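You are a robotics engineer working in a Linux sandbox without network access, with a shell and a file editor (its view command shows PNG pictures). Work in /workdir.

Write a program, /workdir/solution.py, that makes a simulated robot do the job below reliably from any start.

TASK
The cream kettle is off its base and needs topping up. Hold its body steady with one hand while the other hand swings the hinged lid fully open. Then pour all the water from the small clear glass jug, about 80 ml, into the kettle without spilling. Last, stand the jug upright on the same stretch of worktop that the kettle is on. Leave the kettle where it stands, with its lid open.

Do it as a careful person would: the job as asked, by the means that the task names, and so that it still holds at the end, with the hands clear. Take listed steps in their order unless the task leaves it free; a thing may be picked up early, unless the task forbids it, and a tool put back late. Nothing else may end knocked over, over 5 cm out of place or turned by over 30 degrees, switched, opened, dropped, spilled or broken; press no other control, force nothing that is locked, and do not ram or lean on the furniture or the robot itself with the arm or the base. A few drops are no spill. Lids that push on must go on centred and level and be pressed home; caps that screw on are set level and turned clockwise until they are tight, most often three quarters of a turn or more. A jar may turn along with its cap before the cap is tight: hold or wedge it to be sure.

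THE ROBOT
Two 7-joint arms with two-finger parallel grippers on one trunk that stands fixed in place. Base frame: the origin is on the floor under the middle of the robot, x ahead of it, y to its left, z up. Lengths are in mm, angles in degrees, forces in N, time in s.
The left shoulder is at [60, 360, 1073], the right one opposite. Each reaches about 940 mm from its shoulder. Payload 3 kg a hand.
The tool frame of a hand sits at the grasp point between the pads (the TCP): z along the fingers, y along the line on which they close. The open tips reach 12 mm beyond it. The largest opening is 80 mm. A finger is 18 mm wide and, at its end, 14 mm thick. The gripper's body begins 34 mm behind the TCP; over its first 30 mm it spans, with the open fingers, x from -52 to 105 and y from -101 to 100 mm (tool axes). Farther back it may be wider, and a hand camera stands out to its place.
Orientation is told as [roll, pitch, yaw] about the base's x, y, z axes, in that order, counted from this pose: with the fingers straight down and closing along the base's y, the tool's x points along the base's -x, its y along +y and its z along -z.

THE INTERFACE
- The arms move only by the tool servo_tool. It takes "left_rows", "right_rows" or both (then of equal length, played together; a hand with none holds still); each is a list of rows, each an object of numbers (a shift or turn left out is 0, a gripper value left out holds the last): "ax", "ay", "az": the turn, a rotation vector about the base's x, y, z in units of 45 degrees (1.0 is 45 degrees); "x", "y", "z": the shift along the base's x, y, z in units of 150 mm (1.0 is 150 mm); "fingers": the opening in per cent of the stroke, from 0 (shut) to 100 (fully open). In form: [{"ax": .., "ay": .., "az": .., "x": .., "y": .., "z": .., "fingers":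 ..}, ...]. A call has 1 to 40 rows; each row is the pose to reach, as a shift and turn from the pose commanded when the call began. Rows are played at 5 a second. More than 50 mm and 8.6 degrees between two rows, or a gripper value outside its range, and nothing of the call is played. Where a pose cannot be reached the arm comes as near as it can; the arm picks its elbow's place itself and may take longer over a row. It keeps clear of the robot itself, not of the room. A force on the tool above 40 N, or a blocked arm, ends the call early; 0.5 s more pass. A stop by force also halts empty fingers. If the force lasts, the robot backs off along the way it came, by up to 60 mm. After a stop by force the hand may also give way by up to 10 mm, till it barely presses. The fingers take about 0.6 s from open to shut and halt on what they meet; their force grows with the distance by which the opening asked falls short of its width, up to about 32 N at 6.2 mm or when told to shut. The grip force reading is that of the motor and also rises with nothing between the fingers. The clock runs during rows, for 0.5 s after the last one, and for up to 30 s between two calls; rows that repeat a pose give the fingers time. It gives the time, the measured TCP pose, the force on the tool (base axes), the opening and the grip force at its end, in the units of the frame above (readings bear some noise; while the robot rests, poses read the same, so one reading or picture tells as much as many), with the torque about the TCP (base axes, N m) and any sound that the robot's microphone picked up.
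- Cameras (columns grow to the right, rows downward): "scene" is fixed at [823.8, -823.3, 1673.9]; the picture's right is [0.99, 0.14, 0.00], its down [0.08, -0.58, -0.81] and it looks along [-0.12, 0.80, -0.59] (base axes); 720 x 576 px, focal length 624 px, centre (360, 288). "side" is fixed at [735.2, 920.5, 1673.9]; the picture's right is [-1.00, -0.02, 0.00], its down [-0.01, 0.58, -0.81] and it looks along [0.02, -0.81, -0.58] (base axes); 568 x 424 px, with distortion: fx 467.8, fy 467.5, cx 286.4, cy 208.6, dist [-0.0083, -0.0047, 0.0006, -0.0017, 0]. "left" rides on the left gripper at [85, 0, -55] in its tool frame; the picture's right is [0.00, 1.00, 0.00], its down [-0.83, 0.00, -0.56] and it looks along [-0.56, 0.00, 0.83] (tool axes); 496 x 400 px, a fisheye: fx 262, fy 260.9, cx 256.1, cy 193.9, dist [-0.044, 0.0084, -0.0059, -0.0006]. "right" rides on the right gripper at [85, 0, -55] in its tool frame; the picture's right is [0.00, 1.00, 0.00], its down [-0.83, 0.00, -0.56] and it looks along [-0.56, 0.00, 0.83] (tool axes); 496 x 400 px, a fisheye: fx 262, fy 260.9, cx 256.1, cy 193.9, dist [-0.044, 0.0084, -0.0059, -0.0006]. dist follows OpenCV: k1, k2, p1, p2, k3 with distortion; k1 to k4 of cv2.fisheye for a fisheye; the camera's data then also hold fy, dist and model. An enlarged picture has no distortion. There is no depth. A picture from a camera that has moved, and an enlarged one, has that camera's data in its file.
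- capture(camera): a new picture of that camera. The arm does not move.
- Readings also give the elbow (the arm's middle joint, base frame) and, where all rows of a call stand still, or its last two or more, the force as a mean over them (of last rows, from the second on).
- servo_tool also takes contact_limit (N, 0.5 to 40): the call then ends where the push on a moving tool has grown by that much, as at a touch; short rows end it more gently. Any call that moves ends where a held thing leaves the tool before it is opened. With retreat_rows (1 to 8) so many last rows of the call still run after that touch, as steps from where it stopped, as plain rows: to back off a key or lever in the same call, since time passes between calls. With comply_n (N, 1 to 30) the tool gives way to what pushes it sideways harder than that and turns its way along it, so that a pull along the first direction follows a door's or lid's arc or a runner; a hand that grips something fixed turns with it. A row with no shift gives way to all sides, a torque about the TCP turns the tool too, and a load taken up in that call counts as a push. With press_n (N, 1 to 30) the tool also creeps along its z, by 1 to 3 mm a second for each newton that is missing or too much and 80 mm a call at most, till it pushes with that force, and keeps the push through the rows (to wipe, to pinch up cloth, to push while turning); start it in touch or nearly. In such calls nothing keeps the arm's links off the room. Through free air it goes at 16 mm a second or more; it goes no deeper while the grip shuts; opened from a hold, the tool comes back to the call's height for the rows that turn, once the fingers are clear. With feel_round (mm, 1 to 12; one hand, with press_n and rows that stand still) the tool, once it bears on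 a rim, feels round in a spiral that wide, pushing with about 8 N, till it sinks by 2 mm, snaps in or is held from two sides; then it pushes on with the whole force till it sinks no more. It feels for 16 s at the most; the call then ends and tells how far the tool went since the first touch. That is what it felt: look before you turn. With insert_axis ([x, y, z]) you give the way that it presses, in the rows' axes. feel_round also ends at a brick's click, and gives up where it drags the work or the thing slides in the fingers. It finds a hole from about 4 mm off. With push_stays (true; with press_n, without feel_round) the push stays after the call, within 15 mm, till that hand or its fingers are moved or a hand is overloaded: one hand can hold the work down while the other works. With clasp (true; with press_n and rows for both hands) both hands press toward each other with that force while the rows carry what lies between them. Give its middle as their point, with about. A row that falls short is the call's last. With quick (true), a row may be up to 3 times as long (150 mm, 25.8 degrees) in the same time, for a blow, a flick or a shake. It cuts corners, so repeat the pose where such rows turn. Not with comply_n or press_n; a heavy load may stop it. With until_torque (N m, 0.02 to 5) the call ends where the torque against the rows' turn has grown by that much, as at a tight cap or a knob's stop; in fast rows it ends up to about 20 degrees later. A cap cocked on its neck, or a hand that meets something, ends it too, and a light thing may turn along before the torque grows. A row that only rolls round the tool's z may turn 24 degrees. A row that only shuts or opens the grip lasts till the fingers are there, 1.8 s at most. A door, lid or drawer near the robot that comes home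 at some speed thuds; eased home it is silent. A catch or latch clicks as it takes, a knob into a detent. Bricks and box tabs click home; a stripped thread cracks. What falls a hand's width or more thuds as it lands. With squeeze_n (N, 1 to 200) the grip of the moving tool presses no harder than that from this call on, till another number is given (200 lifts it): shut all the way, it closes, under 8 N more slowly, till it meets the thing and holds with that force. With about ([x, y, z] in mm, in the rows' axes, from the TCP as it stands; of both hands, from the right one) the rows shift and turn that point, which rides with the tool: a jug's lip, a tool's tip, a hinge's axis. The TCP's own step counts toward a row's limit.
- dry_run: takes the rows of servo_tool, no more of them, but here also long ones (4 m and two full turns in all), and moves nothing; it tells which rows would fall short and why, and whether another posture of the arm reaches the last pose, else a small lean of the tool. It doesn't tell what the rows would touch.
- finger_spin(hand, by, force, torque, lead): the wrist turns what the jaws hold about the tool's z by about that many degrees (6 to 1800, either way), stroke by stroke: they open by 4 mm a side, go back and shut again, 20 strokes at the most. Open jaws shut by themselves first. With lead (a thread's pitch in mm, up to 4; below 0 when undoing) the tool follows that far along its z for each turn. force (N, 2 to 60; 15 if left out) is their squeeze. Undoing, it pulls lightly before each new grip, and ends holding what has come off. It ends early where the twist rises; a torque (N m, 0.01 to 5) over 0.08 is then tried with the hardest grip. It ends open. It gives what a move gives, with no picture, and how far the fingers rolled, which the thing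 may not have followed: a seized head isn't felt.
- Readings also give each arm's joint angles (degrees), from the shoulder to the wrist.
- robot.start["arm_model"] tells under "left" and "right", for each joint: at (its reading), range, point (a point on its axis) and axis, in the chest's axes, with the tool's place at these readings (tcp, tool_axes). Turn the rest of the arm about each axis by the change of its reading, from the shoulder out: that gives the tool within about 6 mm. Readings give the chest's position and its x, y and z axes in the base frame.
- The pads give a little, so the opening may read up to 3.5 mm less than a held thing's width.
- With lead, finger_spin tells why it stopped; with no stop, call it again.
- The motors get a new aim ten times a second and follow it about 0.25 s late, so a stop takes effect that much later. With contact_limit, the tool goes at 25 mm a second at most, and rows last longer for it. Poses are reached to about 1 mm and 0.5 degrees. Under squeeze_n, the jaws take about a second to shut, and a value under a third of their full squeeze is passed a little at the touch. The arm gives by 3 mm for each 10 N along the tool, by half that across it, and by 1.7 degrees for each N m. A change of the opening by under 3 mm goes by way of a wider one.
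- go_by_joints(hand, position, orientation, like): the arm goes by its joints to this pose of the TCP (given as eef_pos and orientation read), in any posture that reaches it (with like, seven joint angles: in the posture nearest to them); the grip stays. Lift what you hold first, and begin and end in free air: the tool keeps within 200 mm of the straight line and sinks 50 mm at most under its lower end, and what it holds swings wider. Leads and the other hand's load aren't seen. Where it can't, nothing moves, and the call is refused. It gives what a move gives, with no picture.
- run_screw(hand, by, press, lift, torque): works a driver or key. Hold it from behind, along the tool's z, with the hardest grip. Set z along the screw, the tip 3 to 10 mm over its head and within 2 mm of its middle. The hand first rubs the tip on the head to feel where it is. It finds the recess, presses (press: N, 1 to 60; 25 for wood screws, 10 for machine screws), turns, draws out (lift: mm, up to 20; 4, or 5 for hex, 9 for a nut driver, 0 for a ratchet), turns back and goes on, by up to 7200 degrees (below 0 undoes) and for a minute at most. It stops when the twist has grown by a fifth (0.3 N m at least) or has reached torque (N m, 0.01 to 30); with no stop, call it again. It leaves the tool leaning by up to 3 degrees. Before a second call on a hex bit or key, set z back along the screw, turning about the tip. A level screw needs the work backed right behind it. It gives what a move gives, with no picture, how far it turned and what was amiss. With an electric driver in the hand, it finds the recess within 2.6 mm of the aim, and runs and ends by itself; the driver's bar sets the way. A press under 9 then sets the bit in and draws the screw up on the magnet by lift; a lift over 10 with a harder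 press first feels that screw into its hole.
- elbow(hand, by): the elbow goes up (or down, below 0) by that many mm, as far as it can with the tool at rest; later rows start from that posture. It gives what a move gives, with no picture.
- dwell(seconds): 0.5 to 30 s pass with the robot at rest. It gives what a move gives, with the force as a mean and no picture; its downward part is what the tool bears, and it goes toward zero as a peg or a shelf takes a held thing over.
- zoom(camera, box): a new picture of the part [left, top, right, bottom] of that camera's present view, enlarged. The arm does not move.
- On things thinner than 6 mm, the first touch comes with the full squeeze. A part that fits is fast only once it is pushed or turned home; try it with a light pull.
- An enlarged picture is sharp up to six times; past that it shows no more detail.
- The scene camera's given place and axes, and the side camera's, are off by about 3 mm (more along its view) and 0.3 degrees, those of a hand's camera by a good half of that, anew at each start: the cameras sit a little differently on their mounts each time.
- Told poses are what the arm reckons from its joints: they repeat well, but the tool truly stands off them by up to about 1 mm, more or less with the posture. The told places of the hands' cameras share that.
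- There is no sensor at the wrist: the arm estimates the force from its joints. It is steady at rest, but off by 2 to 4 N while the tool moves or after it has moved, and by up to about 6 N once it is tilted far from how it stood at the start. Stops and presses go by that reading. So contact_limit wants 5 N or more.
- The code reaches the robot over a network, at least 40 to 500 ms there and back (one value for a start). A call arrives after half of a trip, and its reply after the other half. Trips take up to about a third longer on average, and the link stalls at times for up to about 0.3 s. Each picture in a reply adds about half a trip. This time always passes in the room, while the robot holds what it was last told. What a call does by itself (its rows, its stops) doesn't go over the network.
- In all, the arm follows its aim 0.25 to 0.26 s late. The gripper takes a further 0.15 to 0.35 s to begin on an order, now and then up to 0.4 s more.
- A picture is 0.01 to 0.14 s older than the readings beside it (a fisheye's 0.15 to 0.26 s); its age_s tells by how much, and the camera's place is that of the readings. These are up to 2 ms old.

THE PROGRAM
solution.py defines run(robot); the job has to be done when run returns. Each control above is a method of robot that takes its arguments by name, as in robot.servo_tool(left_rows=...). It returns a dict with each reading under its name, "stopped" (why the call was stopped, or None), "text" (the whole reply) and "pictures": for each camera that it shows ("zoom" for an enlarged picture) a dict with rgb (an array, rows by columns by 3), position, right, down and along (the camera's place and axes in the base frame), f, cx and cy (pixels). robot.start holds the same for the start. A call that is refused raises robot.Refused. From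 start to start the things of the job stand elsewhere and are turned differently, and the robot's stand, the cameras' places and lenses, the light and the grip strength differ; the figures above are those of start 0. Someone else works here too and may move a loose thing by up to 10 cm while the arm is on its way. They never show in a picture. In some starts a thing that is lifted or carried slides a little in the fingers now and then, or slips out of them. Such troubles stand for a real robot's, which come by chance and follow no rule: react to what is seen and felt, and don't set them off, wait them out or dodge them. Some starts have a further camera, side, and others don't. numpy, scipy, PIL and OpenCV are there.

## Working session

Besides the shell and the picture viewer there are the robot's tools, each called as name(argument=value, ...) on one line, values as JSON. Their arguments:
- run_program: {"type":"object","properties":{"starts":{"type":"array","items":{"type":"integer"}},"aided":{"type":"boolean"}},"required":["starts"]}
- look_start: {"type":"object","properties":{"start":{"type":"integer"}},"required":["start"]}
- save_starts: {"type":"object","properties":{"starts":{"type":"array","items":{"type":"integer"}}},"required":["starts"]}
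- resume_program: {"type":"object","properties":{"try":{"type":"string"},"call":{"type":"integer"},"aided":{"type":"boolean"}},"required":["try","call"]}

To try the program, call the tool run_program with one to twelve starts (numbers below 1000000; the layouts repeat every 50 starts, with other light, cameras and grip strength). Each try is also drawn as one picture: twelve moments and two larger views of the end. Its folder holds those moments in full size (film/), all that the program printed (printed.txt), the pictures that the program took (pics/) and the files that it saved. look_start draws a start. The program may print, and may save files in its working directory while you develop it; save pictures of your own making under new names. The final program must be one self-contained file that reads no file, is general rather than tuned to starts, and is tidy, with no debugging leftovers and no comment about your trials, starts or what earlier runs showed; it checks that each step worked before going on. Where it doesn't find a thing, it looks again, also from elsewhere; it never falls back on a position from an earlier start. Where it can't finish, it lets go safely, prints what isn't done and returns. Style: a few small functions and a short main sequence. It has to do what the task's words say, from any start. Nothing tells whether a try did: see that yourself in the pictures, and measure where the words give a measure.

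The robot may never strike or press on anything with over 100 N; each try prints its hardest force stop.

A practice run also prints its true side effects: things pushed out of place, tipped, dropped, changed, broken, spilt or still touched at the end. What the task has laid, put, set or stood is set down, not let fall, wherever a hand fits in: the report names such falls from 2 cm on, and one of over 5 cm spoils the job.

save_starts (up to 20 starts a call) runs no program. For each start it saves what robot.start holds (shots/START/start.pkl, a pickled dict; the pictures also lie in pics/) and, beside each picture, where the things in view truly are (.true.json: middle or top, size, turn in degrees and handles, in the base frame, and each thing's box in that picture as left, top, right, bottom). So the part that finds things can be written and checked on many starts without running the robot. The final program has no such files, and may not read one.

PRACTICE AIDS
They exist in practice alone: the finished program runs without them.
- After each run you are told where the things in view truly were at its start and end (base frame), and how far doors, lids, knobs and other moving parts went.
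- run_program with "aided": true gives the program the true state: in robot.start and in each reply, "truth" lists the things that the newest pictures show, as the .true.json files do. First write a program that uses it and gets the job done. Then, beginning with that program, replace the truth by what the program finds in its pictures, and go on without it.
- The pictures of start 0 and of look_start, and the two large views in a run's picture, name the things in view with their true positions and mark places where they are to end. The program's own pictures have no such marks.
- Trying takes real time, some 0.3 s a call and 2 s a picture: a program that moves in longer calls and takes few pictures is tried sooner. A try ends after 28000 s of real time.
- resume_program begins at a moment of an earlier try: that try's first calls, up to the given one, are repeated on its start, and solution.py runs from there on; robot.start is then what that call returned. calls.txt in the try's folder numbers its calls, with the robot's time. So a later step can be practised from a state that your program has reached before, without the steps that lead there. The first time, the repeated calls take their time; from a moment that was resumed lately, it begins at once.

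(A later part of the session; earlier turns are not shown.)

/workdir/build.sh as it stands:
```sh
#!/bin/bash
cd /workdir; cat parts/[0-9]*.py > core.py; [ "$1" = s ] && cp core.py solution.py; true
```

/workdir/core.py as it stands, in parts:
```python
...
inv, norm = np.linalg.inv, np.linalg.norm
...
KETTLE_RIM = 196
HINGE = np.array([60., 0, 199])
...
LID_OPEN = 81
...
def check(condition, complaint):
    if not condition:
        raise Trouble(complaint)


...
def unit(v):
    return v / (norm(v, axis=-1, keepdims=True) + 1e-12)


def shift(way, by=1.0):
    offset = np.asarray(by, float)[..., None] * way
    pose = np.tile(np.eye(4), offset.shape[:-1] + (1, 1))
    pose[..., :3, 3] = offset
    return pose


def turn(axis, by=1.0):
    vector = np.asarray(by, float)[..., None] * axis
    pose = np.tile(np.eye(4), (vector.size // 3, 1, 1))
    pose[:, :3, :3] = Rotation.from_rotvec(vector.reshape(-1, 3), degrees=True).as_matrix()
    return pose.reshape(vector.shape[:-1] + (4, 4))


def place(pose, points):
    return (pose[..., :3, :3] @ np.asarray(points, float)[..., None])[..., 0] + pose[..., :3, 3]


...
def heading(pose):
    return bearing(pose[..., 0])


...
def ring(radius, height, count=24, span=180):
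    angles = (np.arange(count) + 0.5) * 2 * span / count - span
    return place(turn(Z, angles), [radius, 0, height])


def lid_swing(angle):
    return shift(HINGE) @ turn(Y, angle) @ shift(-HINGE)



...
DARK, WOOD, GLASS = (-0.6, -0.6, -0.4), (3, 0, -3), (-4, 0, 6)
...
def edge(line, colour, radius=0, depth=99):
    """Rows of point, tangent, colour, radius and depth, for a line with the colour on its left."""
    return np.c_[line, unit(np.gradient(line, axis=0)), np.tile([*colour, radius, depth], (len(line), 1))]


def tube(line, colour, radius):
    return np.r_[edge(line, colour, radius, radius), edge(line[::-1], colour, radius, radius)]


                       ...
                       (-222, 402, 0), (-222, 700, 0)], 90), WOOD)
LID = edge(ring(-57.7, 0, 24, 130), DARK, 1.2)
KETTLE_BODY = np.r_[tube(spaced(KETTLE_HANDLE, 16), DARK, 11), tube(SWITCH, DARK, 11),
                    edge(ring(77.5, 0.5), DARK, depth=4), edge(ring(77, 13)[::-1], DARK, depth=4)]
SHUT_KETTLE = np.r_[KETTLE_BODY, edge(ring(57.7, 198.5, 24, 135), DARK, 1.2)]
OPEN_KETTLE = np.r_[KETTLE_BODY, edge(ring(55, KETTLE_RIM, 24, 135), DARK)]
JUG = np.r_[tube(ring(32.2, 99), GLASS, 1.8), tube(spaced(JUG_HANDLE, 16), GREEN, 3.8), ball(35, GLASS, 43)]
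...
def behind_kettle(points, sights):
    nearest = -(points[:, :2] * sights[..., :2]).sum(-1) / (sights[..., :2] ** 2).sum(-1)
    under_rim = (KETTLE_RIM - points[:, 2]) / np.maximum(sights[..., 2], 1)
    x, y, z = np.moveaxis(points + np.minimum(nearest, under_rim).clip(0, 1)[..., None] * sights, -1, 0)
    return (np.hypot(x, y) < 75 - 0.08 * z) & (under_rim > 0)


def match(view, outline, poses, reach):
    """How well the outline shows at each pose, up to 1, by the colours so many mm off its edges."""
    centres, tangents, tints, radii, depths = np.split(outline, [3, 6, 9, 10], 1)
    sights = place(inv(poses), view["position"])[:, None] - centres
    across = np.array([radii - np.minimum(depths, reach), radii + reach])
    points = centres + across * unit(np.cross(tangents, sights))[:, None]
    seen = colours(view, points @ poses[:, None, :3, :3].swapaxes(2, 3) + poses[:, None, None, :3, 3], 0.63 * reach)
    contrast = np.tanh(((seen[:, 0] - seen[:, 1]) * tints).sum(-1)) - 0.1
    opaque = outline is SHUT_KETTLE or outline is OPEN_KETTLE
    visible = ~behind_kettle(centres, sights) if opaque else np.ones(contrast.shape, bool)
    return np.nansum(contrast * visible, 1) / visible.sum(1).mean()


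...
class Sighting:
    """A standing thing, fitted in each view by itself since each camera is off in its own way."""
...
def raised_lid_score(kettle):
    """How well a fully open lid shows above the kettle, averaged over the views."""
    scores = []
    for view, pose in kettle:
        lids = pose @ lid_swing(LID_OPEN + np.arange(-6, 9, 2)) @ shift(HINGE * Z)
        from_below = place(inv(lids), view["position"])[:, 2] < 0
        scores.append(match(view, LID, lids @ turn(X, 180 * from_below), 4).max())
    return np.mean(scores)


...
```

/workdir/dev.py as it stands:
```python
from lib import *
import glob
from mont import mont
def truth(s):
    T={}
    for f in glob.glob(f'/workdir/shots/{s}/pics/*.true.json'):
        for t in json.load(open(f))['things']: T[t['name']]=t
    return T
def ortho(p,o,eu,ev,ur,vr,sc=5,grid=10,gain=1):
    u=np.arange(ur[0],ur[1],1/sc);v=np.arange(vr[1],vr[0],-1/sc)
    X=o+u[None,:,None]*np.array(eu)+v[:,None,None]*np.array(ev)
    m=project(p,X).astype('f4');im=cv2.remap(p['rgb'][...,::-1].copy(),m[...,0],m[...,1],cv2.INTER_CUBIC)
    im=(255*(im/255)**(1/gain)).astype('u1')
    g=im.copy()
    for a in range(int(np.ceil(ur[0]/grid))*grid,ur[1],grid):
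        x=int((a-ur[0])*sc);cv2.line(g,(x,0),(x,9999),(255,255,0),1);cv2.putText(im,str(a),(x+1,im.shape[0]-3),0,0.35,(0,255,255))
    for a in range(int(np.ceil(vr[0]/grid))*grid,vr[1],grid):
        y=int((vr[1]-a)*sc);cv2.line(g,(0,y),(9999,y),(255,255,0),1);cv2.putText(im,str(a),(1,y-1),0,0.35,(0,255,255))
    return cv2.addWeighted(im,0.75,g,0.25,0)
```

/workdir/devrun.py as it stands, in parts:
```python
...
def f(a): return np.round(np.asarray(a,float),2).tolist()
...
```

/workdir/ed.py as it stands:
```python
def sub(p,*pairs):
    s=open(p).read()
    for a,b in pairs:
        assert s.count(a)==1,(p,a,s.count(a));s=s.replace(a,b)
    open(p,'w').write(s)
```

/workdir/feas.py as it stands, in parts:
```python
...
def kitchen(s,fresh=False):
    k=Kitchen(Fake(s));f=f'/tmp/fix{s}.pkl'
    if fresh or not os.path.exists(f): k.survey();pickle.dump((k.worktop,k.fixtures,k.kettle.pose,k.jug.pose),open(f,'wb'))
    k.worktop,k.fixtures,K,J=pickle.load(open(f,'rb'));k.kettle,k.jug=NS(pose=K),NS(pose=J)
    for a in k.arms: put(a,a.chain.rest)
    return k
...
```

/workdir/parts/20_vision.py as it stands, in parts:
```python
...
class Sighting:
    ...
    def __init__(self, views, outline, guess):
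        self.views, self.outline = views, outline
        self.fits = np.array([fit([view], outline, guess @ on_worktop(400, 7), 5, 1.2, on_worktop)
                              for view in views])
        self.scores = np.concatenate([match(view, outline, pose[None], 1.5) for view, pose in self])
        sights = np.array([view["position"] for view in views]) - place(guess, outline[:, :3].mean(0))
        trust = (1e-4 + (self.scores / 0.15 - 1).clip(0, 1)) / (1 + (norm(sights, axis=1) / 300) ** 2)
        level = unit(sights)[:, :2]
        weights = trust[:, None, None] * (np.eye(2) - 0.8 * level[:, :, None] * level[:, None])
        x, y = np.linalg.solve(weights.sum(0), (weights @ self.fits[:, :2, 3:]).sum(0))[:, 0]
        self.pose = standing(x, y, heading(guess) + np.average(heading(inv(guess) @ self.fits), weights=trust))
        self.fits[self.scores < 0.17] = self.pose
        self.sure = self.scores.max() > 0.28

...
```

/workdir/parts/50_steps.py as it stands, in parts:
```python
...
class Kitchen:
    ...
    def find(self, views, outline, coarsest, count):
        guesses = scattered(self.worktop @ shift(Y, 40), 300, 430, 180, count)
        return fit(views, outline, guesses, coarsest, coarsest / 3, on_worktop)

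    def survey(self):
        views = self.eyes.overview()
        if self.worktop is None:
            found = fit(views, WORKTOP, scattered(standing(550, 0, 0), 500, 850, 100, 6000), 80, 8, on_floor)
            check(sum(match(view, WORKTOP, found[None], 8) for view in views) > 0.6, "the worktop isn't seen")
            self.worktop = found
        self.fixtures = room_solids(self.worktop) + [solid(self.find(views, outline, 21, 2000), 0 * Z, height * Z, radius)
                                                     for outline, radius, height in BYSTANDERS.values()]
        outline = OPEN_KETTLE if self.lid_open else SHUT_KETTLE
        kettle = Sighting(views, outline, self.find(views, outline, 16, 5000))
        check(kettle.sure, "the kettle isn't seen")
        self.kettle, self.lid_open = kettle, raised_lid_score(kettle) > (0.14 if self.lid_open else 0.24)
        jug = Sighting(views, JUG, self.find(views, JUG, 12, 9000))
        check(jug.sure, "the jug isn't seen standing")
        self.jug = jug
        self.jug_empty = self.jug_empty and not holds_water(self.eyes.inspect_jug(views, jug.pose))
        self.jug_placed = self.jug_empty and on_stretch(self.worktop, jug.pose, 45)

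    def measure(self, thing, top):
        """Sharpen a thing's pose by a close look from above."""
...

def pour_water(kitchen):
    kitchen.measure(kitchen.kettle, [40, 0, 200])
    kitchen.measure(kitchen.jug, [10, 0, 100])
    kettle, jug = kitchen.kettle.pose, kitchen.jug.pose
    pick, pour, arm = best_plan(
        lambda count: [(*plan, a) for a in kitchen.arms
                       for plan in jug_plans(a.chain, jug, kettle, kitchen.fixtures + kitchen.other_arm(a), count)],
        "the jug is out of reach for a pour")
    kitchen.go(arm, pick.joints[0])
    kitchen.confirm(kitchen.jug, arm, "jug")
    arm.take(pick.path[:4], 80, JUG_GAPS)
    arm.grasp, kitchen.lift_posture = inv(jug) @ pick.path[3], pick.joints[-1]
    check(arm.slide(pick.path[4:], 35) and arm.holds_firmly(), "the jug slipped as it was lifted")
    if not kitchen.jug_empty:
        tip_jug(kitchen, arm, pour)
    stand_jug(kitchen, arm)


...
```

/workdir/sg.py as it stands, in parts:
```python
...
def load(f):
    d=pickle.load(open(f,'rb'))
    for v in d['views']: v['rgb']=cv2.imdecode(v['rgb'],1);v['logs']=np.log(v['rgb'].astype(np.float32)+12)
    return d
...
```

```bash
cd /workdir; python - <<'E'
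from ed import sub
sub('parts/20_vision.py',
('LID = edge(ring(-57.7, 0, 24, 130), DARK, 1.2)\n','LID_MIDDLE = place(lid_swing(LID_OPEN), HINGE * Z)\nRAISED_LID = edge(place(lid_swing(LID_OPEN + 1), ring(-57.7, HINGE[2], 24, 130)), DARK, 2.5)\n'),
('OPEN_KETTLE = np.r_[KETTLE_BODY, edge(ring(55, KETTLE_RIM, 24, 135), DARK)]','OPEN_KETTLE = np.r_[KETTLE_BODY, edge(ring(55, KETTLE_RIM, 24, 135), DARK), RAISED_LID]'),
('''    across = np.array([radii - np.minimum(depths, reach), radii + reach])
    points = centres + across * unit(np.cross(tangents, sights))[:, None]
''','''    normals, visible = unit(np.cross(tangents, sights)), np.ones(sights.shape[:2])
    if centres[:, 2].max() > KETTLE_RIM:    # the kettle hides its far side, and its raised lid shows either face
        visible = ~behind_kettle(centres, sights)
        normals[(centres[:, 2] > HINGE[2]) & ((normals * (centres - LID_MIDDLE)).sum(-1) < 0)] *= -1
    points = centres + np.array([radii - np.minimum(depths, reach), radii + reach]) * normals[:, None]
'''),
('''    opaque = outline is SHUT_KETTLE or outline is OPEN_KETTLE
    visible = ~behind_kettle(centres, sights) if opaque else np.ones(contrast.shape, bool)
''',''),
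('''    scores = []
    for view, pose in kettle:
        lids = pose @ lid_swing(LID_OPEN + np.arange(-6, 9, 2)) @ shift(HINGE * Z)
        from_below = place(inv(lids), view["position"])[:, 2] < 0
        scores.append(match(view, LID, lids @ turn(X, 180 * from_below), 4).max())
    return np.mean(scores)
''','''    return np.mean([match(view, RAISED_LID, pose @ lid_swing(np.arange(-4, 5, 2)), 4).max() for view, pose in kettle])
'''))
E
./build.sh; cat > st4.py <<'E'
import core,glob,sys,time
from core import *
from sg import load
from multiprocessing import Pool
def one(f):
    d=load(f)
    if d['name']!='K' or d['truth'] is None: return
    out=[]
    for n,o in (('shut',SHUT_KETTLE),('open',OPEN_KETTLE)):
        if len(d['views'])==1 and (n=='open')!=(d['lid']>40): continue
        if n=='shut' and d['lid']>40: continue
        s=Sighting(d['views'],o,d['guess']);e=inv(d['truth'])@s.pose
        ls=[match(view, RAISED_LID, pose @ lid_swing(np.arange(-4, 5, 2)), 4).max() for view, pose in s]
        out.append(f'{n} {e[0,3]:5.1f} {e[1,3]:5.1f} {heading(e):5.1f} {np.round(s.scores,2)} lid {raised_lid_score(s):.2f} '+(str(np.round(ls,2)) if n=='open' else ''))
    return (d['lid']>40,len(d['views'])),' | '.join([f[5:-4],*out])
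if __name__=='__main__':
  for r in sorted(filter(None,Pool(2).map(one,sorted(glob.glob('runs/024_*/sight0[1468].pkl')+glob.glob('runs/023_*/sight0[1-7].pkl'))))): print(r[1])
E
OMP_NUM_THREADS=1 python st4.py
```

```text
023_start53/sight04 | shut   0.6  -1.0   0.3 [0.39] lid 0.06 
023_start54/sight04 | shut  -1.3   1.2  -0.1 [0.34] lid 0.00 
023_start56/sight04 | shut   0.1  -0.4   0.8 [0.43] lid -0.00 
023_start57/sight04 | shut   0.6  -0.7  -0.4 [0.41] lid -0.00 
023_start58/sight04 | shut  -0.9   0.3  -0.4 [0.28] lid -0.09 
023_start59/sight04 | shut   0.4  -0.5  -0.4 [0.38] lid 0.09 
023_start60/sight04 | shut  -1.3  -0.5   0.3 [0.39] lid 0.05 
023_start61/sight04 | shut  -1.0   1.0   0.9 [0.29] lid -0.11 
023_start62/sight04 | shut  -1.5  -2.8   0.6 [0.4] lid -0.03 
023_start63/sight04 | shut  -3.3  -0.3  -0.7 [0.33] lid 0.01 
023_start69/sight04 | shut  -2.0  -1.1  -0.1 [0.33] lid 0.03 
024_start53/sight04 | shut   0.5  -0.3   0.4 [0.47] lid 0.04 
024_start55/sight04 | shut   0.1   0.7   0.1 [0.3] lid -0.07 
024_start57/sight04 | shut   0.8  -1.0  -0.3 [0.43] lid -0.04 
024_start62/sight04 | shut  -1.8  -2.7   0.5 [0.39] lid -0.02 
024_start65/sight04 | shut  -2.2   0.0  -0.0 [0.43] lid -0.04 
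024_start66/sight04 | shut  -2.6  -0.4   0.5 [0.33] lid -0.08 
024_start67/sight04 | shut  -0.6  -1.9  -0.1 [0.45] lid 0.08 
024_start68/sight04 | shut  -0.3  -2.7   0.3 [0.34] lid -0.01 
023_start53/sight01 | shut  -0.7  -3.4   0.1 [0.49 0.16 0.1  0.43] lid -0.03  | open -12.8   0.9  -1.0 [0.14 0.12 0.07 0.27] lid -0.01 [-0.06  0.13 -0.17  0.06]
023_start54/sight01 | shut   0.0  -0.2  -0.2 [0.59 0.31 0.37 0.35] lid -0.08  | open   0.0   0.1  -0.1 [0.31 0.19 0.24 0.17] lid -0.08 [-0.01 -0.15 -0.27  0.1 ]
023_start55/sight01 | shut   0.6  -0.2  -0.0 [0.42 0.4  0.19 0.37] lid 0.04  | open   2.3   0.3  -0.2 [0.28 0.23 0.1  0.19] lid 0.04 [-0.06 -0.15 -0.06  0.41]
023_start56/sight01 | shut  -3.1   0.1   0.6 [0.4  0.32 0.42 0.43] lid -0.03  | open  -2.3  -2.6   0.3 [0.15 0.12 0.26 0.27] lid -0.03 [-0.03 -0.05  0.04 -0.07]
023_start57/sight01 | shut  -2.5   1.5  -0.6 [0.51 0.27 0.07 0.26] lid -0.05  | open  -2.2   2.7  -1.1 [0.16 0.22 0.05 0.18] lid -0.05 [-0.07  0.   -0.06 -0.05]
023_start58/sight01 | shut   1.0   1.7  -0.8 [0.51 0.46 0.34 0.11] lid -0.07  | open   2.8   0.1  -0.0 [0.36 0.27 0.19 0.05] lid -0.06 [-0.13 -0.   -0.06 -0.06]
023_start59/sight01 | shut  -2.2  -1.4   0.1 [0.65 0.38 0.27 0.4 ] lid -0.08  | open  -0.0   2.7   0.6 [0.29 0.14 0.13 0.22] lid -0.11 [-0.05 -0.16 -0.16 -0.06]
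023_start60/sight01 | shut  -2.7  -0.9   3.9 [0.64 0.3  0.2  0.58] lid -0.01  | open  -2.6  -2.6   0.5 [0.38 0.19 0.07 0.29] lid 0.01 [-0.06  0.22 -0.11 -0.02]
023_start61/sight01 | shut   0.5  -1.7   0.6 [0.46 0.39 0.27 0.41] lid -0.09  | open   2.4  -2.7   0.5 [0.32 0.24 0.12 0.16] lid -0.08 [-0.14 -0.04 -0.15  0.02]
023_start62/sight01 | shut  -2.5  -0.1   0.7 [0.1  0.44 0.32 0.48] lid -0.08  | open  -1.8   1.0   0.1 [0.05 0.28 0.22 0.32] lid -0.08 [-0.06 -0.02 -0.14 -0.1 ]
023_start63/sight01 | shut   0.1   2.0  -0.5 [0.57 0.3  0.29 0.56] lid -0.00  | open  -0.1   3.7  -1.5 [0.37 0.25 0.2  0.29] lid -0.01 [-0.14  0.24 -0.04 -0.07]
023_start69/sight01 | shut  -1.7  -2.3  -0.2 [0.47 0.32 0.29 0.48] lid -0.01  | open  -1.6  -2.4  -0.4 [0.29 0.22 0.16 0.23] lid -0.01 [ 0.19 -0.05 -0.12 -0.07]
024_start53/sight01 | shut  -2.4  -1.9  -0.3 [0.49 0.23 0.25 0.43] lid -0.05  | open  -7.3   0.3  -0.7 [0.14 0.12 0.17 0.28] lid -0.02 [-0.09 -0.02 -0.04  0.07]
024_start55/sight01 | shut   0.3   0.2  -0.1 [0.42 0.43 0.2  0.37] lid 0.04  | open   2.1   0.4  -0.3 [0.28 0.24 0.11 0.19] lid 0.04 [-0.05 -0.12 -0.08  0.41]
024_start57/sight01 | shut  -2.5   1.4  -0.7 [0.51 0.31 0.25 0.26] lid -0.05  | open  -1.7   2.1  -1.2 [0.16 0.23 0.18 0.18] lid -0.06 [-0.08 -0.02 -0.07 -0.05]
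024_start62/sight01 | shut  -2.3   0.8  -1.4 [0.24 0.48 0.41 0.48] lid -0.03  | open  -1.1   0.5  -0.1 [0.08 0.28 0.26 0.32] lid -0.04 [-0.11  0.05 -0.02 -0.1 ]
024_start65/sight01 | shut  -3.6  -0.5   0.1 [0.47 0.46 0.23 0.42] lid -0.03  | open  -1.8   0.2  -1.1 [0.24 0.17 0.14 0.14] lid -0.04 [-0.01  0.03 -0.13 -0.04]
024_start66/sight01 | shut   1.3  -1.8   0.6 [0.39 0.27 0.31 0.2 ] lid 0.00  | open   2.2  -2.7   0.7 [0.2  0.21 0.18 0.09] lid 0.00 [ 0.    0.15 -0.1  -0.04]
024_start67/sight01 | shut   0.0   0.9   0.3 [0.6  0.38 0.42 0.37] lid -0.09  | open   0.8   0.6   0.2 [0.32 0.25 0.25 0.23] lid -0.09 [-0.22 -0.03 -0.05 -0.07]
024_start68/sight01 | shut   0.2   0.4   0.1 [0.55 0.29 0.34 0.56] lid -0.11  | open   0.7  -0.2  -0.2 [0.33 0.19 0.22 0.3 ] lid -0.10 [-0.07 -0.11 -0.14 -0.07]
024_start53/sight08 | open  -4.6  -0.9  -1.9 [0.23] lid 0.47 [0.47]
024_start55/sight08 | open  -1.0   1.3   2.3 [0.25] lid 0.51 [0.51]
024_start57/sight08 | open  -0.0  -1.2   2.9 [0.28] lid 0.62 [0.62]
024_start62/sight08 | open  -1.1  -0.7   2.3 [0.3] lid 0.59 [0.59]
024_start65/sight08 | open  -3.6  -0.3   2.4 [0.27] lid 0.56 [0.56]
024_start66/sight08 | open  -2.0  -2.1   3.3 [0.26] lid 0.52 [0.52]
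024_start67/sight08 | open  -3.3  -1.9   1.9 [0.25] lid 0.52 [0.52]
024_start68/sight08 | open  -3.3  -0.8  -3.2 [0.23] lid 0.48 [0.48]
023_start53/sight06 | open  -0.9  -1.6  -1.2 [0.4  0.13 0.17 0.41] lid 0.44 [0.73 0.12 0.32 0.6 ]
023_start54/sight06 | open  -0.0  -0.3  -0.2 [0.43 0.31 0.35 0.34] lid 0.47 [0.49 0.3  0.44 0.67]
023_start56/sight06 | open  -3.6   2.2  -0.3 [0.3  0.34 0.35 0.42] lid 0.54 [0.67 0.63 0.39 0.49]
023_start57/sight06 | open  -2.5   1.9   0.8 [0.36 0.26 0.18 0.22] lid 0.31 [0.65 0.22 0.1  0.28]
023_start57/sight07 | open  -0.9   2.3  -0.7 [0.38 0.28 0.22 0.21] lid 0.41 [0.74 0.32 0.32 0.27]
023_start58/sight06 | open   0.3   1.0  -0.0 [0.55 0.31 0.27 0.07] lid 0.31 [ 0.56  0.2   0.57 -0.07]
023_start59/sight06 | open  -1.6  -2.4   0.2 [0.53 0.32 0.3  0.33] lid 0.37 [0.59 0.21 0.32 0.35]
023_start60/sight06 | open  -2.7  -2.8   0.9 [0.53 0.29 0.27 0.42] lid 0.52 [0.48 0.47 0.51 0.63]
023_start61/sight06 | open  -0.1  -1.2  -0.2 [0.51 0.28 0.34 0.28] lid 0.38 [ 0.51 -0.02  0.55  0.5 ]
023_start62/sight06 | open  -1.6   1.3  -0.1 [0.06 0.39 0.35 0.41] lid 0.37 [0.37 0.39 0.48 0.25]
023_start63/sight06 | open   0.1   2.1  -0.9 [0.62 0.2  0.32 0.5 ] lid 0.35 [0.6  0.11 0.25 0.44]
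023_start69/sight06 | open  -1.3  -2.8  -0.4 [0.4  0.3  0.23 0.35] lid 0.30 [0.13 0.33 0.47 0.29]
024_start53/sight06 | open  -3.4  -2.2   0.1 [0.4  0.24 0.2  0.42] lid 0.54 [0.74 0.51 0.29 0.59]
024_start55/sight06 | open   0.4  -0.4   0.3 [0.44 0.32 0.18 0.27] lid 0.52 [0.49 0.36 0.49 0.73]
024_start57/sight06 | open  -2.6   1.0   0.7 [0.38 0.33 0.22 0.22] lid 0.45 [0.72 0.49 0.35 0.25]
024_start62/sight06 | open  -1.8   2.0  -0.4 [0.21 0.44 0.36 0.41] lid 0.36 [0.52 0.25 0.43 0.26]
024_start65/sight06 | open  -3.3  -0.8  -0.4 [0.34 0.42 0.18 0.27] lid 0.45 [0.31 0.61 0.24 0.65]
024_start66/sight06 | open   0.5  -1.4   0.1 [0.55 0.21 0.33 0.25] lid 0.52 [0.67 0.16 0.57 0.67]
024_start67/sight06 | open  -0.2   1.3   0.2 [0.6  0.28 0.34 0.26] lid 0.23 [ 0.68  0.05  0.25 -0.07]
024_start68/sight06 | open   0.5  -1.0   0.4 [0.51 0.22 0.29 0.5 ] lid 0.34 [0.6  0.18 0.19 0.38]
```

```bash
cd /workdir; cat > st5.py <<'E'
import core,glob,sys,time
from core import *
from sg import load
D=[load(f) for f in sorted(glob.glob('runs/024_*/sight0[68].pkl'))]
S=[Sighting(d['views'],np.r_[OPEN_KETTLE[:-24],tube(place(lid_swing(81.8),ring(-54.5,200,20,140)),DARK,4)],d['truth']) for d in D]
for r in (1.2,2.5,4):
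  for R in (57.5,58.5,59.5):
    for h in (197,199,201,203):
      o=edge(place(lid_swing(82),ring(-(R-r),h,24,130)),DARK,r)
      print(r,R,h,*[np.round(np.mean([match(v,o,p[None],re) for s in S if (len(s.views)==1)==c for v,p in s]),3) for c in (0,1) for re in (1.5,4)])
E
python st5.py
```

```text
1.2 57.5 197 0.216 0.409 0.413 0.595
1.2 57.5 199 0.251 0.426 0.457 0.574
1.2 57.5 201 0.244 0.41 0.413 0.55
1.2 57.5 203 0.195 0.366 0.266 0.516
1.2 58.5 197 0.231 0.409 0.423 0.58
1.2 58.5 199 0.267 0.424 0.495 0.567
1.2 58.5 201 0.253 0.406 0.473 0.548
1.2 58.5 203 0.198 0.363 0.376 0.522
1.2 59.5 197 0.214 0.402 0.344 0.554
1.2 59.5 199 0.244 0.416 0.443 0.551
1.2 59.5 201 0.228 0.397 0.449 0.538
1.2 59.5 203 0.167 0.353 0.4 0.518
2.5 57.5 197 0.229 0.42 0.397 0.585
2.5 57.5 199 0.276 0.434 0.455 0.569
2.5 57.5 201 0.257 0.418 0.424 0.546
2.5 57.5 203 0.181 0.373 0.293 0.516
2.5 58.5 197 0.236 0.417 0.396 0.569
2.5 58.5 199 0.286 0.429 0.48 0.56
2.5 58.5 201 0.262 0.411 0.469 0.543
2.5 58.5 203 0.178 0.368 0.397 0.52
2.5 59.5 197 0.208 0.406 0.313 0.541
2.5 59.5 199 0.255 0.418 0.414 0.543
2.5 59.5 201 0.23 0.399 0.438 0.533
2.5 59.5 203 0.144 0.356 0.407 0.515
4 57.5 197 0.215 0.426 0.372 0.574
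4 57.5 199 0.303 0.436 0.447 0.561
4 57.5 201 0.272 0.42 0.429 0.542
4 57.5 203 0.162 0.38 0.325 0.515
4 58.5 197 0.212 0.419 0.361 0.555
4 58.5 199 0.297 0.428 0.456 0.552
4 58.5 201 0.269 0.411 0.463 0.538
4 58.5 203 0.161 0.371 0.414 0.518
4 59.5 197 0.185 0.404 0.278 0.525
4 59.5 199 0.254 0.414 0.375 0.533
4 59.5 201 0.227 0.397 0.423 0.526
4 59.5 203 0.13 0.356 0.41 0.511
```

```bash
cd /workdir; python - <<'E'
from ed import sub
sub('parts/20_vision.py',
('ring(-57.7, HINGE[2], 24, 130)), DARK, 2.5)','ring(-54, HINGE[2], 24, 130)), DARK, 4)'),
('self.sure = self.scores.max() > 0.28','self.sure = self.scores.max() > (0.27 if len(views) > 1 else 0.2)'))
sub('parts/50_steps.py',
('''        outline = OPEN_KETTLE if self.lid_open else SHUT_KETTLE
        kettle = Sighting(views, outline, self.find(views, outline, 16, 5000))
        check(kettle.sure, "the kettle isn't seen")
        self.kettle, self.lid_open = kettle, raised_lid_score(kettle) > (0.14 if self.lid_open else 0.24)
''','''        guess = self.find(views, OPEN_KETTLE if self.lid_open else SHUT_KETTLE, 16, 5000)
        kettle = Sighting(views, OPEN_KETTLE, guess)
        if raised_lid_score(kettle) < (0.12 if self.lid_open else 0.2):
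            kettle = Sighting(views, SHUT_KETTLE, guess)
        check(kettle.sure, "the kettle isn't seen")
        self.kettle, self.lid_open = kettle, kettle.outline is OPEN_KETTLE
'''),
('''def pour_water(kitchen):
    kitchen.measure(kitchen.kettle, [40, 0, 200])
''','''def pour_water(kitchen):
'''))
E
./build.sh; cp devrun.py solution.py; cat feas.py; cat tracer.py
```

```text
from core import *
from types import SimpleNamespace as NS
import core,dev,pickle,time,sys,os
def Wt(s):
    t=dev.truth(s)['right sink unit worktop'];return standing(*t['top'][:2],t['yaw']+90)
def desc(pick,pour,J,K):
    g=inv(J)@pick.path[3];j=inv(K)@pour.path[9]@inv(g)
    lip=place(j,ring(33,99,360));lip=lip[lip[:,2].argmin()]
    return f'{pick.cost:.1f}+{pour.cost:.1f} a{np.degrees(np.arcsin(-g[2,2])):.0f} az{np.degrees(np.arctan2(g[1,2],g[0,2])):.0f} cam{"+-"[int(g[2,0]<0)]} h{lip[2]-196:.0f} to{np.degrees(np.arctan2(j[1,2],j[0,2])):.0f} dq{abs(pour.joints[0]-pick.joints[-1]).max():.0f}'
class Fake:
    def __init__(s,n): s.start=pickle.load(open(f'/workdir/shots/{n}/start.pkl','rb'))
    def capture(s,camera): return s.start
    def zoom(s,camera,box): return {'pictures':{'zoom':s.start['pictures'][camera]}}
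def kitchen(s,fresh=False):
    k=Kitchen(Fake(s));f=f'/tmp/fix{s}.pkl'
    if fresh or not os.path.exists(f): k.survey();pickle.dump((k.worktop,k.fixtures,k.kettle.pose,k.jug.pose),open(f,'wb'))
    k.worktop,k.fixtures,K,J=pickle.load(open(f,'rb'));k.kettle,k.jug=NS(pose=K),NS(pose=J)
    for a in k.arms: put(a,a.chain.rest)
    return k
def go(k,a,q):
    try: r=route(a.chain,a.joints,q,k.obstacles(a),a.grasp);o=f'{len(r)}:{norm(np.diff(np.r_[[a.joints],r],axis=0),axis=1).sum()/max(1,norm(q-a.joints)):.1f}' if len(r)>1 else '-'
    except Trouble: o='NOWAY'
    a.readings[a.side+'_joint angles']=q;return o
def put(a,q): a.readings[a.side+'_joint angles']=q
def look(k,thing,top):
    try: q,a=best_plan(lambda c:[(*p,a) for a in k.arms for p in viewing_plans(a.chain,place(thing.pose,top),k.obstacles(a),c)],'NOLOOK')
    except Trouble: return ' NOLOOK'
    e=place(a.chain.pose(q),[85,0,-55])-place(thing.pose,top)
    return f' V{a.side[0]} {np.degrees(np.arccos(unit(e)[2])):.0f} dq{abs(q-a.joints).max():.0f} '+go(k,a,q)+' '+go(k,a,a.chain.rest)
def study(k):
    K,J=k.kettle.pose,k.jug.pose;t=time.time();out=look(k,k.kettle,[40,0,200])
    try:
        S=k.fixtures+jug_solids(J)
        hold,sw,H,O=best_plan(lambda c:[(*p,a,b) for a,b in(k.arms,k.arms[::-1]) for p in lid_plans(a.chain,b.chain,K,S,c)],'nolid')
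        out+=f' {H.side[0]}{"S" if (inv(K)@hold.path[-1])[0,3]<0 else "H"} {hold.cost:.1f}+{sw.cost:.1f} '+go(k,H,hold.joints[0]);put(H,hold.joints[-1]);out+=' '+go(k,O,sw.joints[0]);put(O,sw.joints[-1]);k.lid_open=True
        out+=' '+go(k,O,O.chain.rest);put(H,hold.joints[0]);out+=' '+go(k,H,H.chain.rest)
    except Trouble as e: out+=' NOLID'
    out+=f' {time.time()-t:.0f}s |';t=time.time();k.lid_open=True;out+=look(k,k.jug,[10,0,100])
    try:
        pick,pour,A=best_plan(lambda c:[(*p,a) for a in k.arms for p in jug_plans(a.chain,J,K,k.fixtures+k.other_arm(a),c)],'NOJUG')
        out+=f' {A.side[0]} '+desc(pick,pour,J,K)+' '+go(k,A,pick.joints[0]);put(A,pick.joints[-1]);A.grasp=inv(J)@pick.path[3];out+=' '+go(k,A,pour.joints[0])
        l,=best_plan(lambda c:[(w.cost,w) for w in landing_plans(A.chain,k.worktop,J,A.grasp,pick.joints[-1],k.obstacles(A),c)],'NOLAND')
        out+=f' L{l.cost:.1f} '+go(k,A,l.joints[-1]);k.jug.pose=l.path[3]@inv(A.grasp);A.grasp=None;put(A,l.joints[0]);out+=' '+go(k,A,A.chain.rest)
    except Trouble as e: out+=f' {e}'
    return out+f' {time.time()-t:.0f}s'
if __name__=='__main__':
  for s in eval(sys.argv[1]):
    k=kitchen(s);print(s,study(k),flush=True)
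import numpy as np, time
class Tr:
    def __init__(s,r): s.r=r;s.start=r.start;s.Refused=r.Refused;s.f=open('trace.txt','w');s.truth={t['name']:t for t in r.start.get('truth',[])};s.n=0
    def __getattr__(s,name):
        def call(**k):
            h=k.get('hand') or ('left' if 'left_rows' in k else 'right' if 'right_rows' in k else None)
            try: o=getattr(s.r,name)(**k)
            except s.Refused as e:
                print('REFUSED',name,h,e,{a:b for a,b in k.items() if 'rows' not in a},file=s.f,flush=True);raise
            s.n+=1
            s.truth.update({t['name']:t for t in o.get('truth',[])})
            if h and h+'_eef_pos' in o:
                x=f"dq {np.abs(np.array(k['like'])-o[h+'_joint angles']).max():.1f}" if 'like' in k else f"n{len(k.get(h+'_rows',[]))}"
                print(s.n,o['t'],name[:5],h[0],x,o[h+'_eef_pos'],'F',o[h+'_force'],'gap',o[h+'_finger_gap'],'q',np.round(o[h+'_joint angles']).astype(int).tolist(),o['stopped'] or '',o.get('heard',''),file=s.f,flush=True)
            else: print(s.n,name,k.get('camera',''),file=s.f,flush=True)
            return o
        return call
```

run_program(starts=[0,2,70,71,72,73,74,75,76,77,78,79], aided=true)

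```text
start 0: the program ran to its end; ended at 245 s after 94 calls; force stops 0; side effects: none; picture: runs/025_start0/film.png
truly, at the start (base frame, mm): kettle middle [692.0, 60.0, 1008.0], turned -87.0 degrees; kettle lid middle [691.0, 88.0, 1109.0], turned to -0.0 degrees (shut 0.0, open 82.0); glass jug middle [756.0, 386.0, 960.0], turned 95.0 degrees; right sink unit worktop top [838.0, 27.0, 910.0], turned -90.0 degrees
truly, at the end (base frame, mm): kettle middle [692.0, 59.0, 1008.0], turned -87.0 degrees; kettle lid middle [694.0, 38.0, 1166.0], turned to 81.8 degrees (shut 0.0, open 82.0); glass jug middle [768.0, 339.0, 960.0], turned 91.0 degrees; right sink unit worktop top [838.0, 27.0, 910.0], turned -90.0 degrees
truly, parts that move: kettle lid turns from 0 (shut) to 82 (open) degrees: -0 at the start, -0 to 82 on the way, 81.8 at the end; kettle switch turns from 0 (shut) to 14 (open) degrees: -0 at the start, -0 to -0 on the way, 0 at the end; sink unit cupboard drawer slides from 0 (shut) to 475 (open) mm: 0 at the start, 0 to 0 on the way, 0 at the end; tap spout turns from 0 (shut) to 60 (open) degrees: 0 at the start, 0 to 0 on the way, 0 at the end; tap lever turns from 0 (shut) to 40 (open) degrees: 0 at the start, 0 to 0 on the way, 0 at the end
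Done.

start 2: the program ran to its end; ended at 359 s after 129 calls; force stops 0; side effects: none; picture: runs/025_start2/film.png
truly, at the start (base frame, mm): kettle middle [606.0, 12.0, 1008.0], turned 35.0 degrees; kettle lid middle [582.0, -4.0, 1109.0], turned to -0.0 degrees (shut 0.0, open 82.0); glass jug middle [632.0, 352.0, 960.0], turned 3.0 degrees; right sink unit worktop top [788.0, 27.0, 910.0], turned -90.0 degrees
truly, at the end (base frame, mm): kettle middle [606.0, 13.0, 1008.0], turned 35.0 degrees; kettle lid middle [624.0, 26.0, 1166.0], turned to 81.8 degrees (shut 0.0, open 82.0); glass jug middle [606.0, 315.0, 960.0], turned -8.0 degrees; right sink unit worktop top [788.0, 27.0, 910.0], turned -90.0 degrees
truly, parts that move: kettle lid turns from 0 (shut) to 82 (open) degrees: -0 at the start, -0 to 81.9 on the way, 81.8 at the end; kettle switch turns from 0 (shut) to 14 (open) degrees: -0 at the start, -0 to -0 on the way, 0 at the end; sink unit cupboard drawer slides from 0 (shut) to 475 (open) mm: 0 at the start, 0 to 0 on the way, 0 at the end
Setback: the jug slipped as it was lifted.
Done.

start 70: the program ran to its end; ended at 248 s after 92 calls; force stops 0; side effects: none; picture: runs/025_start70/film.png
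truly, at the start (base frame, mm): kettle middle [644.0, 103.0, 1008.0], turned -119.0 degrees; kettle lid middle [658.0, 128.0, 1109.0], turned to -0.0 degrees (shut 0.0, open 82.0); glass jug middle [787.0, 425.0, 960.0], turned 26.0 degrees; right sink unit worktop top [788.0, 78.0, 910.0], turned -90.0 degrees
truly, at the end (base frame, mm): kettle middle [644.0, 104.0, 1008.0], turned -118.0 degrees; kettle lid middle [634.0, 84.0, 1166.0], turned to 81.8 degrees (shut 0.0, open 82.0); glass jug middle [797.0, 364.0, 960.0], turned -3.0 degrees; right sink unit worktop top [788.0, 78.0, 910.0], turned -90.0 degrees
truly, parts that move: kettle lid turns from 0 (shut) to 82 (open) degrees: -0 at the start, -0 to 81.9 on the way, 81.8 at the end; kettle switch turns from 0 (shut) to 14 (open) degrees: -0 at the start, -0 to -0 on the way, 0 at the end; sink unit cupboard drawer slides from 0 (shut) to 475 (open) mm: 0 at the start, 0 to 0 on the way, 0 at the end; tap spout turns from 0 (shut) to 60 (open) degrees: 0 at the start, 0 to 0 on the way, 0 at the end; tap lever turns from 0 (shut) to 40 (open) degrees: 0 at the start, 0 to 0 on the way, 0 at the end
Done.

start 71: the program ran to its end; ended at 281 s after 117 calls; force stops 0; side effects: none; picture: runs/025_start71/film.png
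truly, at the start (base frame, mm): kettle middle [605.0, -227.0, 1008.0], turned 156.0 degrees; kettle lid middle [631.0, -239.0, 1109.0], turned to -0.0 degrees (shut 0.0, open 82.0); glass jug middle [616.0, 315.0, 960.0], turned 35.0 degrees; right sink unit worktop top [788.0, 27.0, 910.0], turned -90.0 degrees
truly, at the end (base frame, mm): kettle middle [605.0, -227.0, 1008.0], turned 156.0 degrees; kettle lid middle [585.0, -219.0, 1166.0], turned to 81.8 degrees (shut 0.0, open 82.0); glass jug middle [598.0, 294.0, 960.0], turned 47.0 degrees; right sink unit worktop top [788.0, 27.0, 910.0], turned -90.0 degrees
truly, parts that move: kettle lid turns from 0 (shut) to 82 (open) degrees: -0 at the start, -0 to 81.8 on the way, 81.8 at the end; kettle switch turns from 0 (shut) to 14 (open) degrees: -0 at the start, -0 to -0 on the way, 0 at the end; sink unit cupboard drawer slides from 0 (shut) to 475 (open) mm: 0 at the start, 0 to 0 on the way, 0 at the end
Setback: the jug slipped as it was lifted.
Done.

start 72: the program ran to its end; ended at 230 s after 90 calls; force stops 0; side effects: none; picture: runs/025_start72/film.png
truly, at the start (base frame, mm): kettle middle [599.0, -47.0, 1008.0], turned -132.0 degrees; kettle lid middle [618.0, -27.0, 1109.0], turned to -0.0 degrees (shut 0.0, open 82.0); glass jug middle [836.0, 184.0, 960.0], turned -81.0 degrees; right sink unit worktop top [788.0, 27.0, 910.0], turned -90.0 degrees; kettle switch middle [511.0, 0.0, 932.0], turned to -0.0 degrees (shut 0.0, open 14.0)
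truly, at the end (base frame, mm): kettle middle [600.0, -47.0, 1008.0], turned -132.0 degrees; kettle lid middle [586.0, -63.0, 1166.0], turned to 81.8 degrees (shut 0.0, open 82.0); glass jug middle [826.0, 190.0, 960.0], turned -85.0 degrees; right sink unit worktop top [788.0, 27.0, 910.0], turned -90.0 degrees
truly, parts that move: kettle lid turns from 0 (shut) to 82 (open) degrees: -0 at the start, -0 to 81.9 on the way, 81.8 at the end; kettle switch turns from 0 (shut) to 14 (open) degrees: -0 at the start, -0 to -0 on the way, 0 at the end; sink unit cupboard drawer slides from 0 (shut) to 475 (open) mm: 0 at the start, 0 to 0 on the way, 0 at the end; tap lever turns from 0 (shut) to 40 (open) degrees: 0 at the start, 0 to 0 on the way, 0 at the end
Done.

start 73: the program ran to its end; ended at 263 s after 96 calls; force stops 0; side effects: none; picture: runs/025_start73/film.png
truly, at the start (base frame, mm): kettle middle [598.0, -177.0, 1008.0], turned -9.0 degrees; kettle lid middle [570.0, -172.0, 1109.0], turned to -0.0 degrees (shut 0.0, open 82.0); glass jug middle [737.0, 46.0, 960.0], turned 79.0 degrees; right sink unit worktop top [788.0, 27.0, 910.0], turned -90.0 degrees
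truly, at the end (base frame, mm): kettle middle [598.0, -176.0, 1008.0], turned -8.0 degrees; kettle lid middle [620.0, -178.0, 1166.0], turned to 81.8 degrees (shut 0.0, open 82.0); glass jug middle [734.0, 45.0, 960.0], turned 76.0 degrees; right sink unit worktop top [788.0, 27.0, 910.0], turned -90.0 degrees
truly, parts that move: kettle lid turns from 0 (shut) to 82 (open) degrees: -0 at the start, -0 to 82 on the way, 81.8 at the end; kettle switch turns from 0 (shut) to 14 (open) degrees: -0 at the start, -0 to -0 on the way, 0 at the end; sink unit cupboard drawer slides from 0 (shut) to 475 (open) mm: 0 at the start, 0 to 0 on the way, 0 at the end
Done.

start 74: the program ran to its end; ended at 303 s after 118 calls; force stops 0; side effects: none; picture: runs/025_start74/film.png
truly, at the start (base frame, mm): kettle middle [604.0, 18.0, 1008.0], turned 58.0 degrees; kettle lid middle [588.0, -6.0, 1109.0], turned to -0.0 degrees (shut 0.0, open 82.0); glass jug middle [799.0, 170.0, 960.0], turned 177.0 degrees; right sink unit worktop top [788.0, -22.0, 910.0], turned -90.0 degrees
truly, at the end (base frame, mm): kettle middle [604.0, 18.0, 1008.0], turned 58.0 degrees; kettle lid middle [615.0, 37.0, 1166.0], turned to 81.8 degrees (shut 0.0, open 82.0); glass jug middle [757.0, 163.0, 960.0], turned 178.0 degrees; right sink unit worktop top [788.0, -22.0, 910.0], turned -90.0 degrees
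truly, parts that move: kettle lid turns from 0 (shut) to 82 (open) degrees: -0 at the start, -0 to 82 on the way, 81.8 at the end; kettle switch turns from 0 (shut) to 14 (open) degrees: -0 at the start, -0 to -0 on the way, 0 at the end; sink unit cupboard drawer slides from 0 (shut) to 475 (open) mm: 0 at the start, 0 to 0 on the way, 0 at the end
Setback: the jug slipped as it was lifted.
Done.

start 75: the program ran to its end; ended at 235 s after 97 calls; force stops 0; side effects: none; picture: runs/025_start75/film.png
truly, at the start (base frame, mm): kettle middle [722.0, -78.0, 1008.0], turned -75.0 degrees; kettle lid middle [715.0, -51.0, 1109.0], turned to -0.0 degrees (shut 0.0, open 82.0); glass jug middle [595.0, 198.0, 960.0], turned -177.0 degrees; right sink unit worktop top [838.0, 78.0, 910.0], turned -90.0 degrees; kettle switch middle [635.0, -126.0, 932.0], turned to -0.0 degrees (shut 0.0, open 14.0)
truly, at the end (base frame, mm): kettle middle [721.0, -79.0, 1008.0], turned -76.0 degrees; kettle lid middle [727.0, -100.0, 1166.0], turned to 81.8 degrees (shut 0.0, open 82.0); glass jug middle [604.0, 191.0, 960.0], turned -163.0 degrees; right sink unit worktop top [838.0, 78.0, 910.0], turned -90.0 degrees
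truly, parts that move: kettle lid turns from 0 (shut) to 82 (open) degrees: -0 at the start, -0 to 81.9 on the way, 81.8 at the end; kettle switch turns from 0 (shut) to 14 (open) degrees: -0 at the start, -0 to -0 on the way, 0 at the end; sink unit cupboard drawer slides from 0 (shut) to 475 (open) mm: 0 at the start, 0 to 0 on the way, 0 at the end
Done.

start 76: the program ran to its end; ended at 246 s after 91 calls; force stops 0; side effects: none; picture: runs/025_start76/film.png
truly, at the start (base frame, mm): kettle middle [596.0, -152.0, 1008.0], turned -160.0 degrees; kettle lid middle [622.0, -143.0, 1109.0], turned to -0.0 degrees (shut 0.0, open 82.0); glass jug middle [677.0, 390.0, 960.0], turned -38.0 degrees; right sink unit worktop top [788.0, 78.0, 910.0], turned -90.0 degrees
truly, at the end (base frame, mm): kettle middle [595.0, -151.0, 1008.0], turned -159.0 degrees; kettle lid middle [575.0, -159.0, 1166.0], turned to 81.8 degrees (shut 0.0, open 82.0); glass jug middle [665.0, 368.0, 960.0], turned -25.0 degrees; right sink unit worktop top [788.0, 78.0, 910.0], turned -90.0 degrees
truly, parts that move: kettle lid turns from 0 (shut) to 82 (open) degrees: -0 at the start, -0 to 81.9 on the way, 81.8 at the end; kettle switch turns from 0 (shut) to 14 (open) degrees: -0 at the start, -0 to -0 on the way, 0 at the end; sink unit cupboard drawer slides from 0 (shut) to 475 (open) mm: 0 at the start, 0 to 0 on the way, 0 at the end; tap lever turns from 0 (shut) to 40 (open) degrees: 0 at the start, 0 to 0 on the way, 0 at the end; tap spout turns from 0 (shut) to 60 (open) degrees: 0 at the start, 0 to 0 on the way, 0 at the end
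Done.

start 77: the program ran to its end; ended at 226 s after 97 calls; force stops 0; side effects: none; picture: runs/025_start77/film.png
truly, at the start (base frame, mm): kettle middle [643.0, -61.0, 1008.0], turned -84.0 degrees; kettle lid middle [641.0, -33.0, 1109.0], turned to -0.0 degrees (shut 0.0, open 82.0); glass jug middle [676.0, 135.0, 960.0], turned -33.0 degrees; right sink unit worktop top [788.0, 78.0, 910.0], turned -90.0 degrees; kettle switch middle [549.0, -95.0, 932.0], turned to -0.0 degrees (shut 0.0, open 14.0)
truly, at the end (base frame, mm): kettle middle [644.0, -62.0, 1008.0], turned -84.0 degrees; kettle lid middle [646.0, -84.0, 1166.0], turned to 81.8 degrees (shut 0.0, open 82.0); glass jug middle [662.0, 151.0, 960.0], turned -42.0 degrees; right sink unit worktop top [788.0, 78.0, 910.0], turned -90.0 degrees
truly, parts that move: kettle lid turns from 0 (shut) to 82 (open) degrees: -0 at the start, -0 to 81.9 on the way, 81.8 at the end; kettle switch turns from 0 (shut) to 14 (open) degrees: -0 at the start, -0 to -0 on the way, 0 at the end; sink unit cupboard drawer slides from 0 (shut) to 475 (open) mm: 0 at the start, 0 to 0 on the way, 0 at the end
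Done.

start 78: the program ran to its end; ended at 241 s after 99 calls; force stops 0; side effects: none; picture: runs/025_start78/film.png
truly, at the start (base frame, mm): kettle middle [664.0, -210.0, 1008.0], turned 75.0 degrees; kettle lid middle [656.0, -237.0, 1109.0], turned to -0.0 degrees (shut 0.0, open 82.0); glass jug middle [782.0, 177.0, 960.0], turned -5.0 degrees; right sink unit worktop top [838.0, 27.0, 910.0], turned -90.0 degrees
truly, at the end (base frame, mm): kettle middle [665.0, -210.0, 1008.0], turned 75.0 degrees; kettle lid middle [670.0, -188.0, 1166.0], turned to 81.8 degrees (shut 0.0, open 82.0); glass jug middle [779.0, 174.0, 960.0], turned 1.0 degrees; right sink unit worktop top [838.0, 27.0, 910.0], turned -90.0 degrees
truly, parts that move: kettle lid turns from 0 (shut) to 82 (open) degrees: -0 at the start, -0 to 81.9 on the way, 81.8 at the end; kettle switch turns from 0 (shut) to 14 (open) degrees: -0 at the start, -0 to -0 on the way, 0 at the end; sink unit cupboard drawer slides from 0 (shut) to 475 (open) mm: 0 at the start, 0 to 0 on the way, 0 at the end
Done.

start 79: the program ran to its end; ended at 233 s after 99 calls; force stops 0; side effects: none; picture: runs/025_start79/film.png
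truly, at the start (base frame, mm): kettle middle [670.0, -193.0, 1008.0], turned 4.0 degrees; kettle lid middle [642.0, -194.0, 1109.0], turned to -0.0 degrees (shut 0.0, open 82.0); glass jug middle [819.0, 33.0, 960.0], turned 10.0 degrees; right sink unit worktop top [838.0, -22.0, 910.0], turned -90.0 degrees
truly, at the end (base frame, mm): kettle middle [672.0, -193.0, 1008.0], turned 4.0 degrees; kettle lid middle [693.0, -191.0, 1166.0], turned to 81.9 degrees (shut 0.0, open 82.0); glass jug middle [806.0, 21.0, 960.0], turned 7.0 degrees; right sink unit worktop top [838.0, -22.0, 910.0], turned -90.0 degrees
truly, parts that move: kettle lid turns from 0 (shut) to 82 (open) degrees: -0 at the start, -0 to 82 on the way, 81.9 at the end; kettle switch turns from 0 (shut) to 14 (open) degrees: -0 at the start, -0 to -0 on the way, 0 at the end; sink unit cupboard drawer slides from 0 (shut) to 475 (open) mm: 0 at the start, 0 to 0 on the way, 0 at the end
Done.
```

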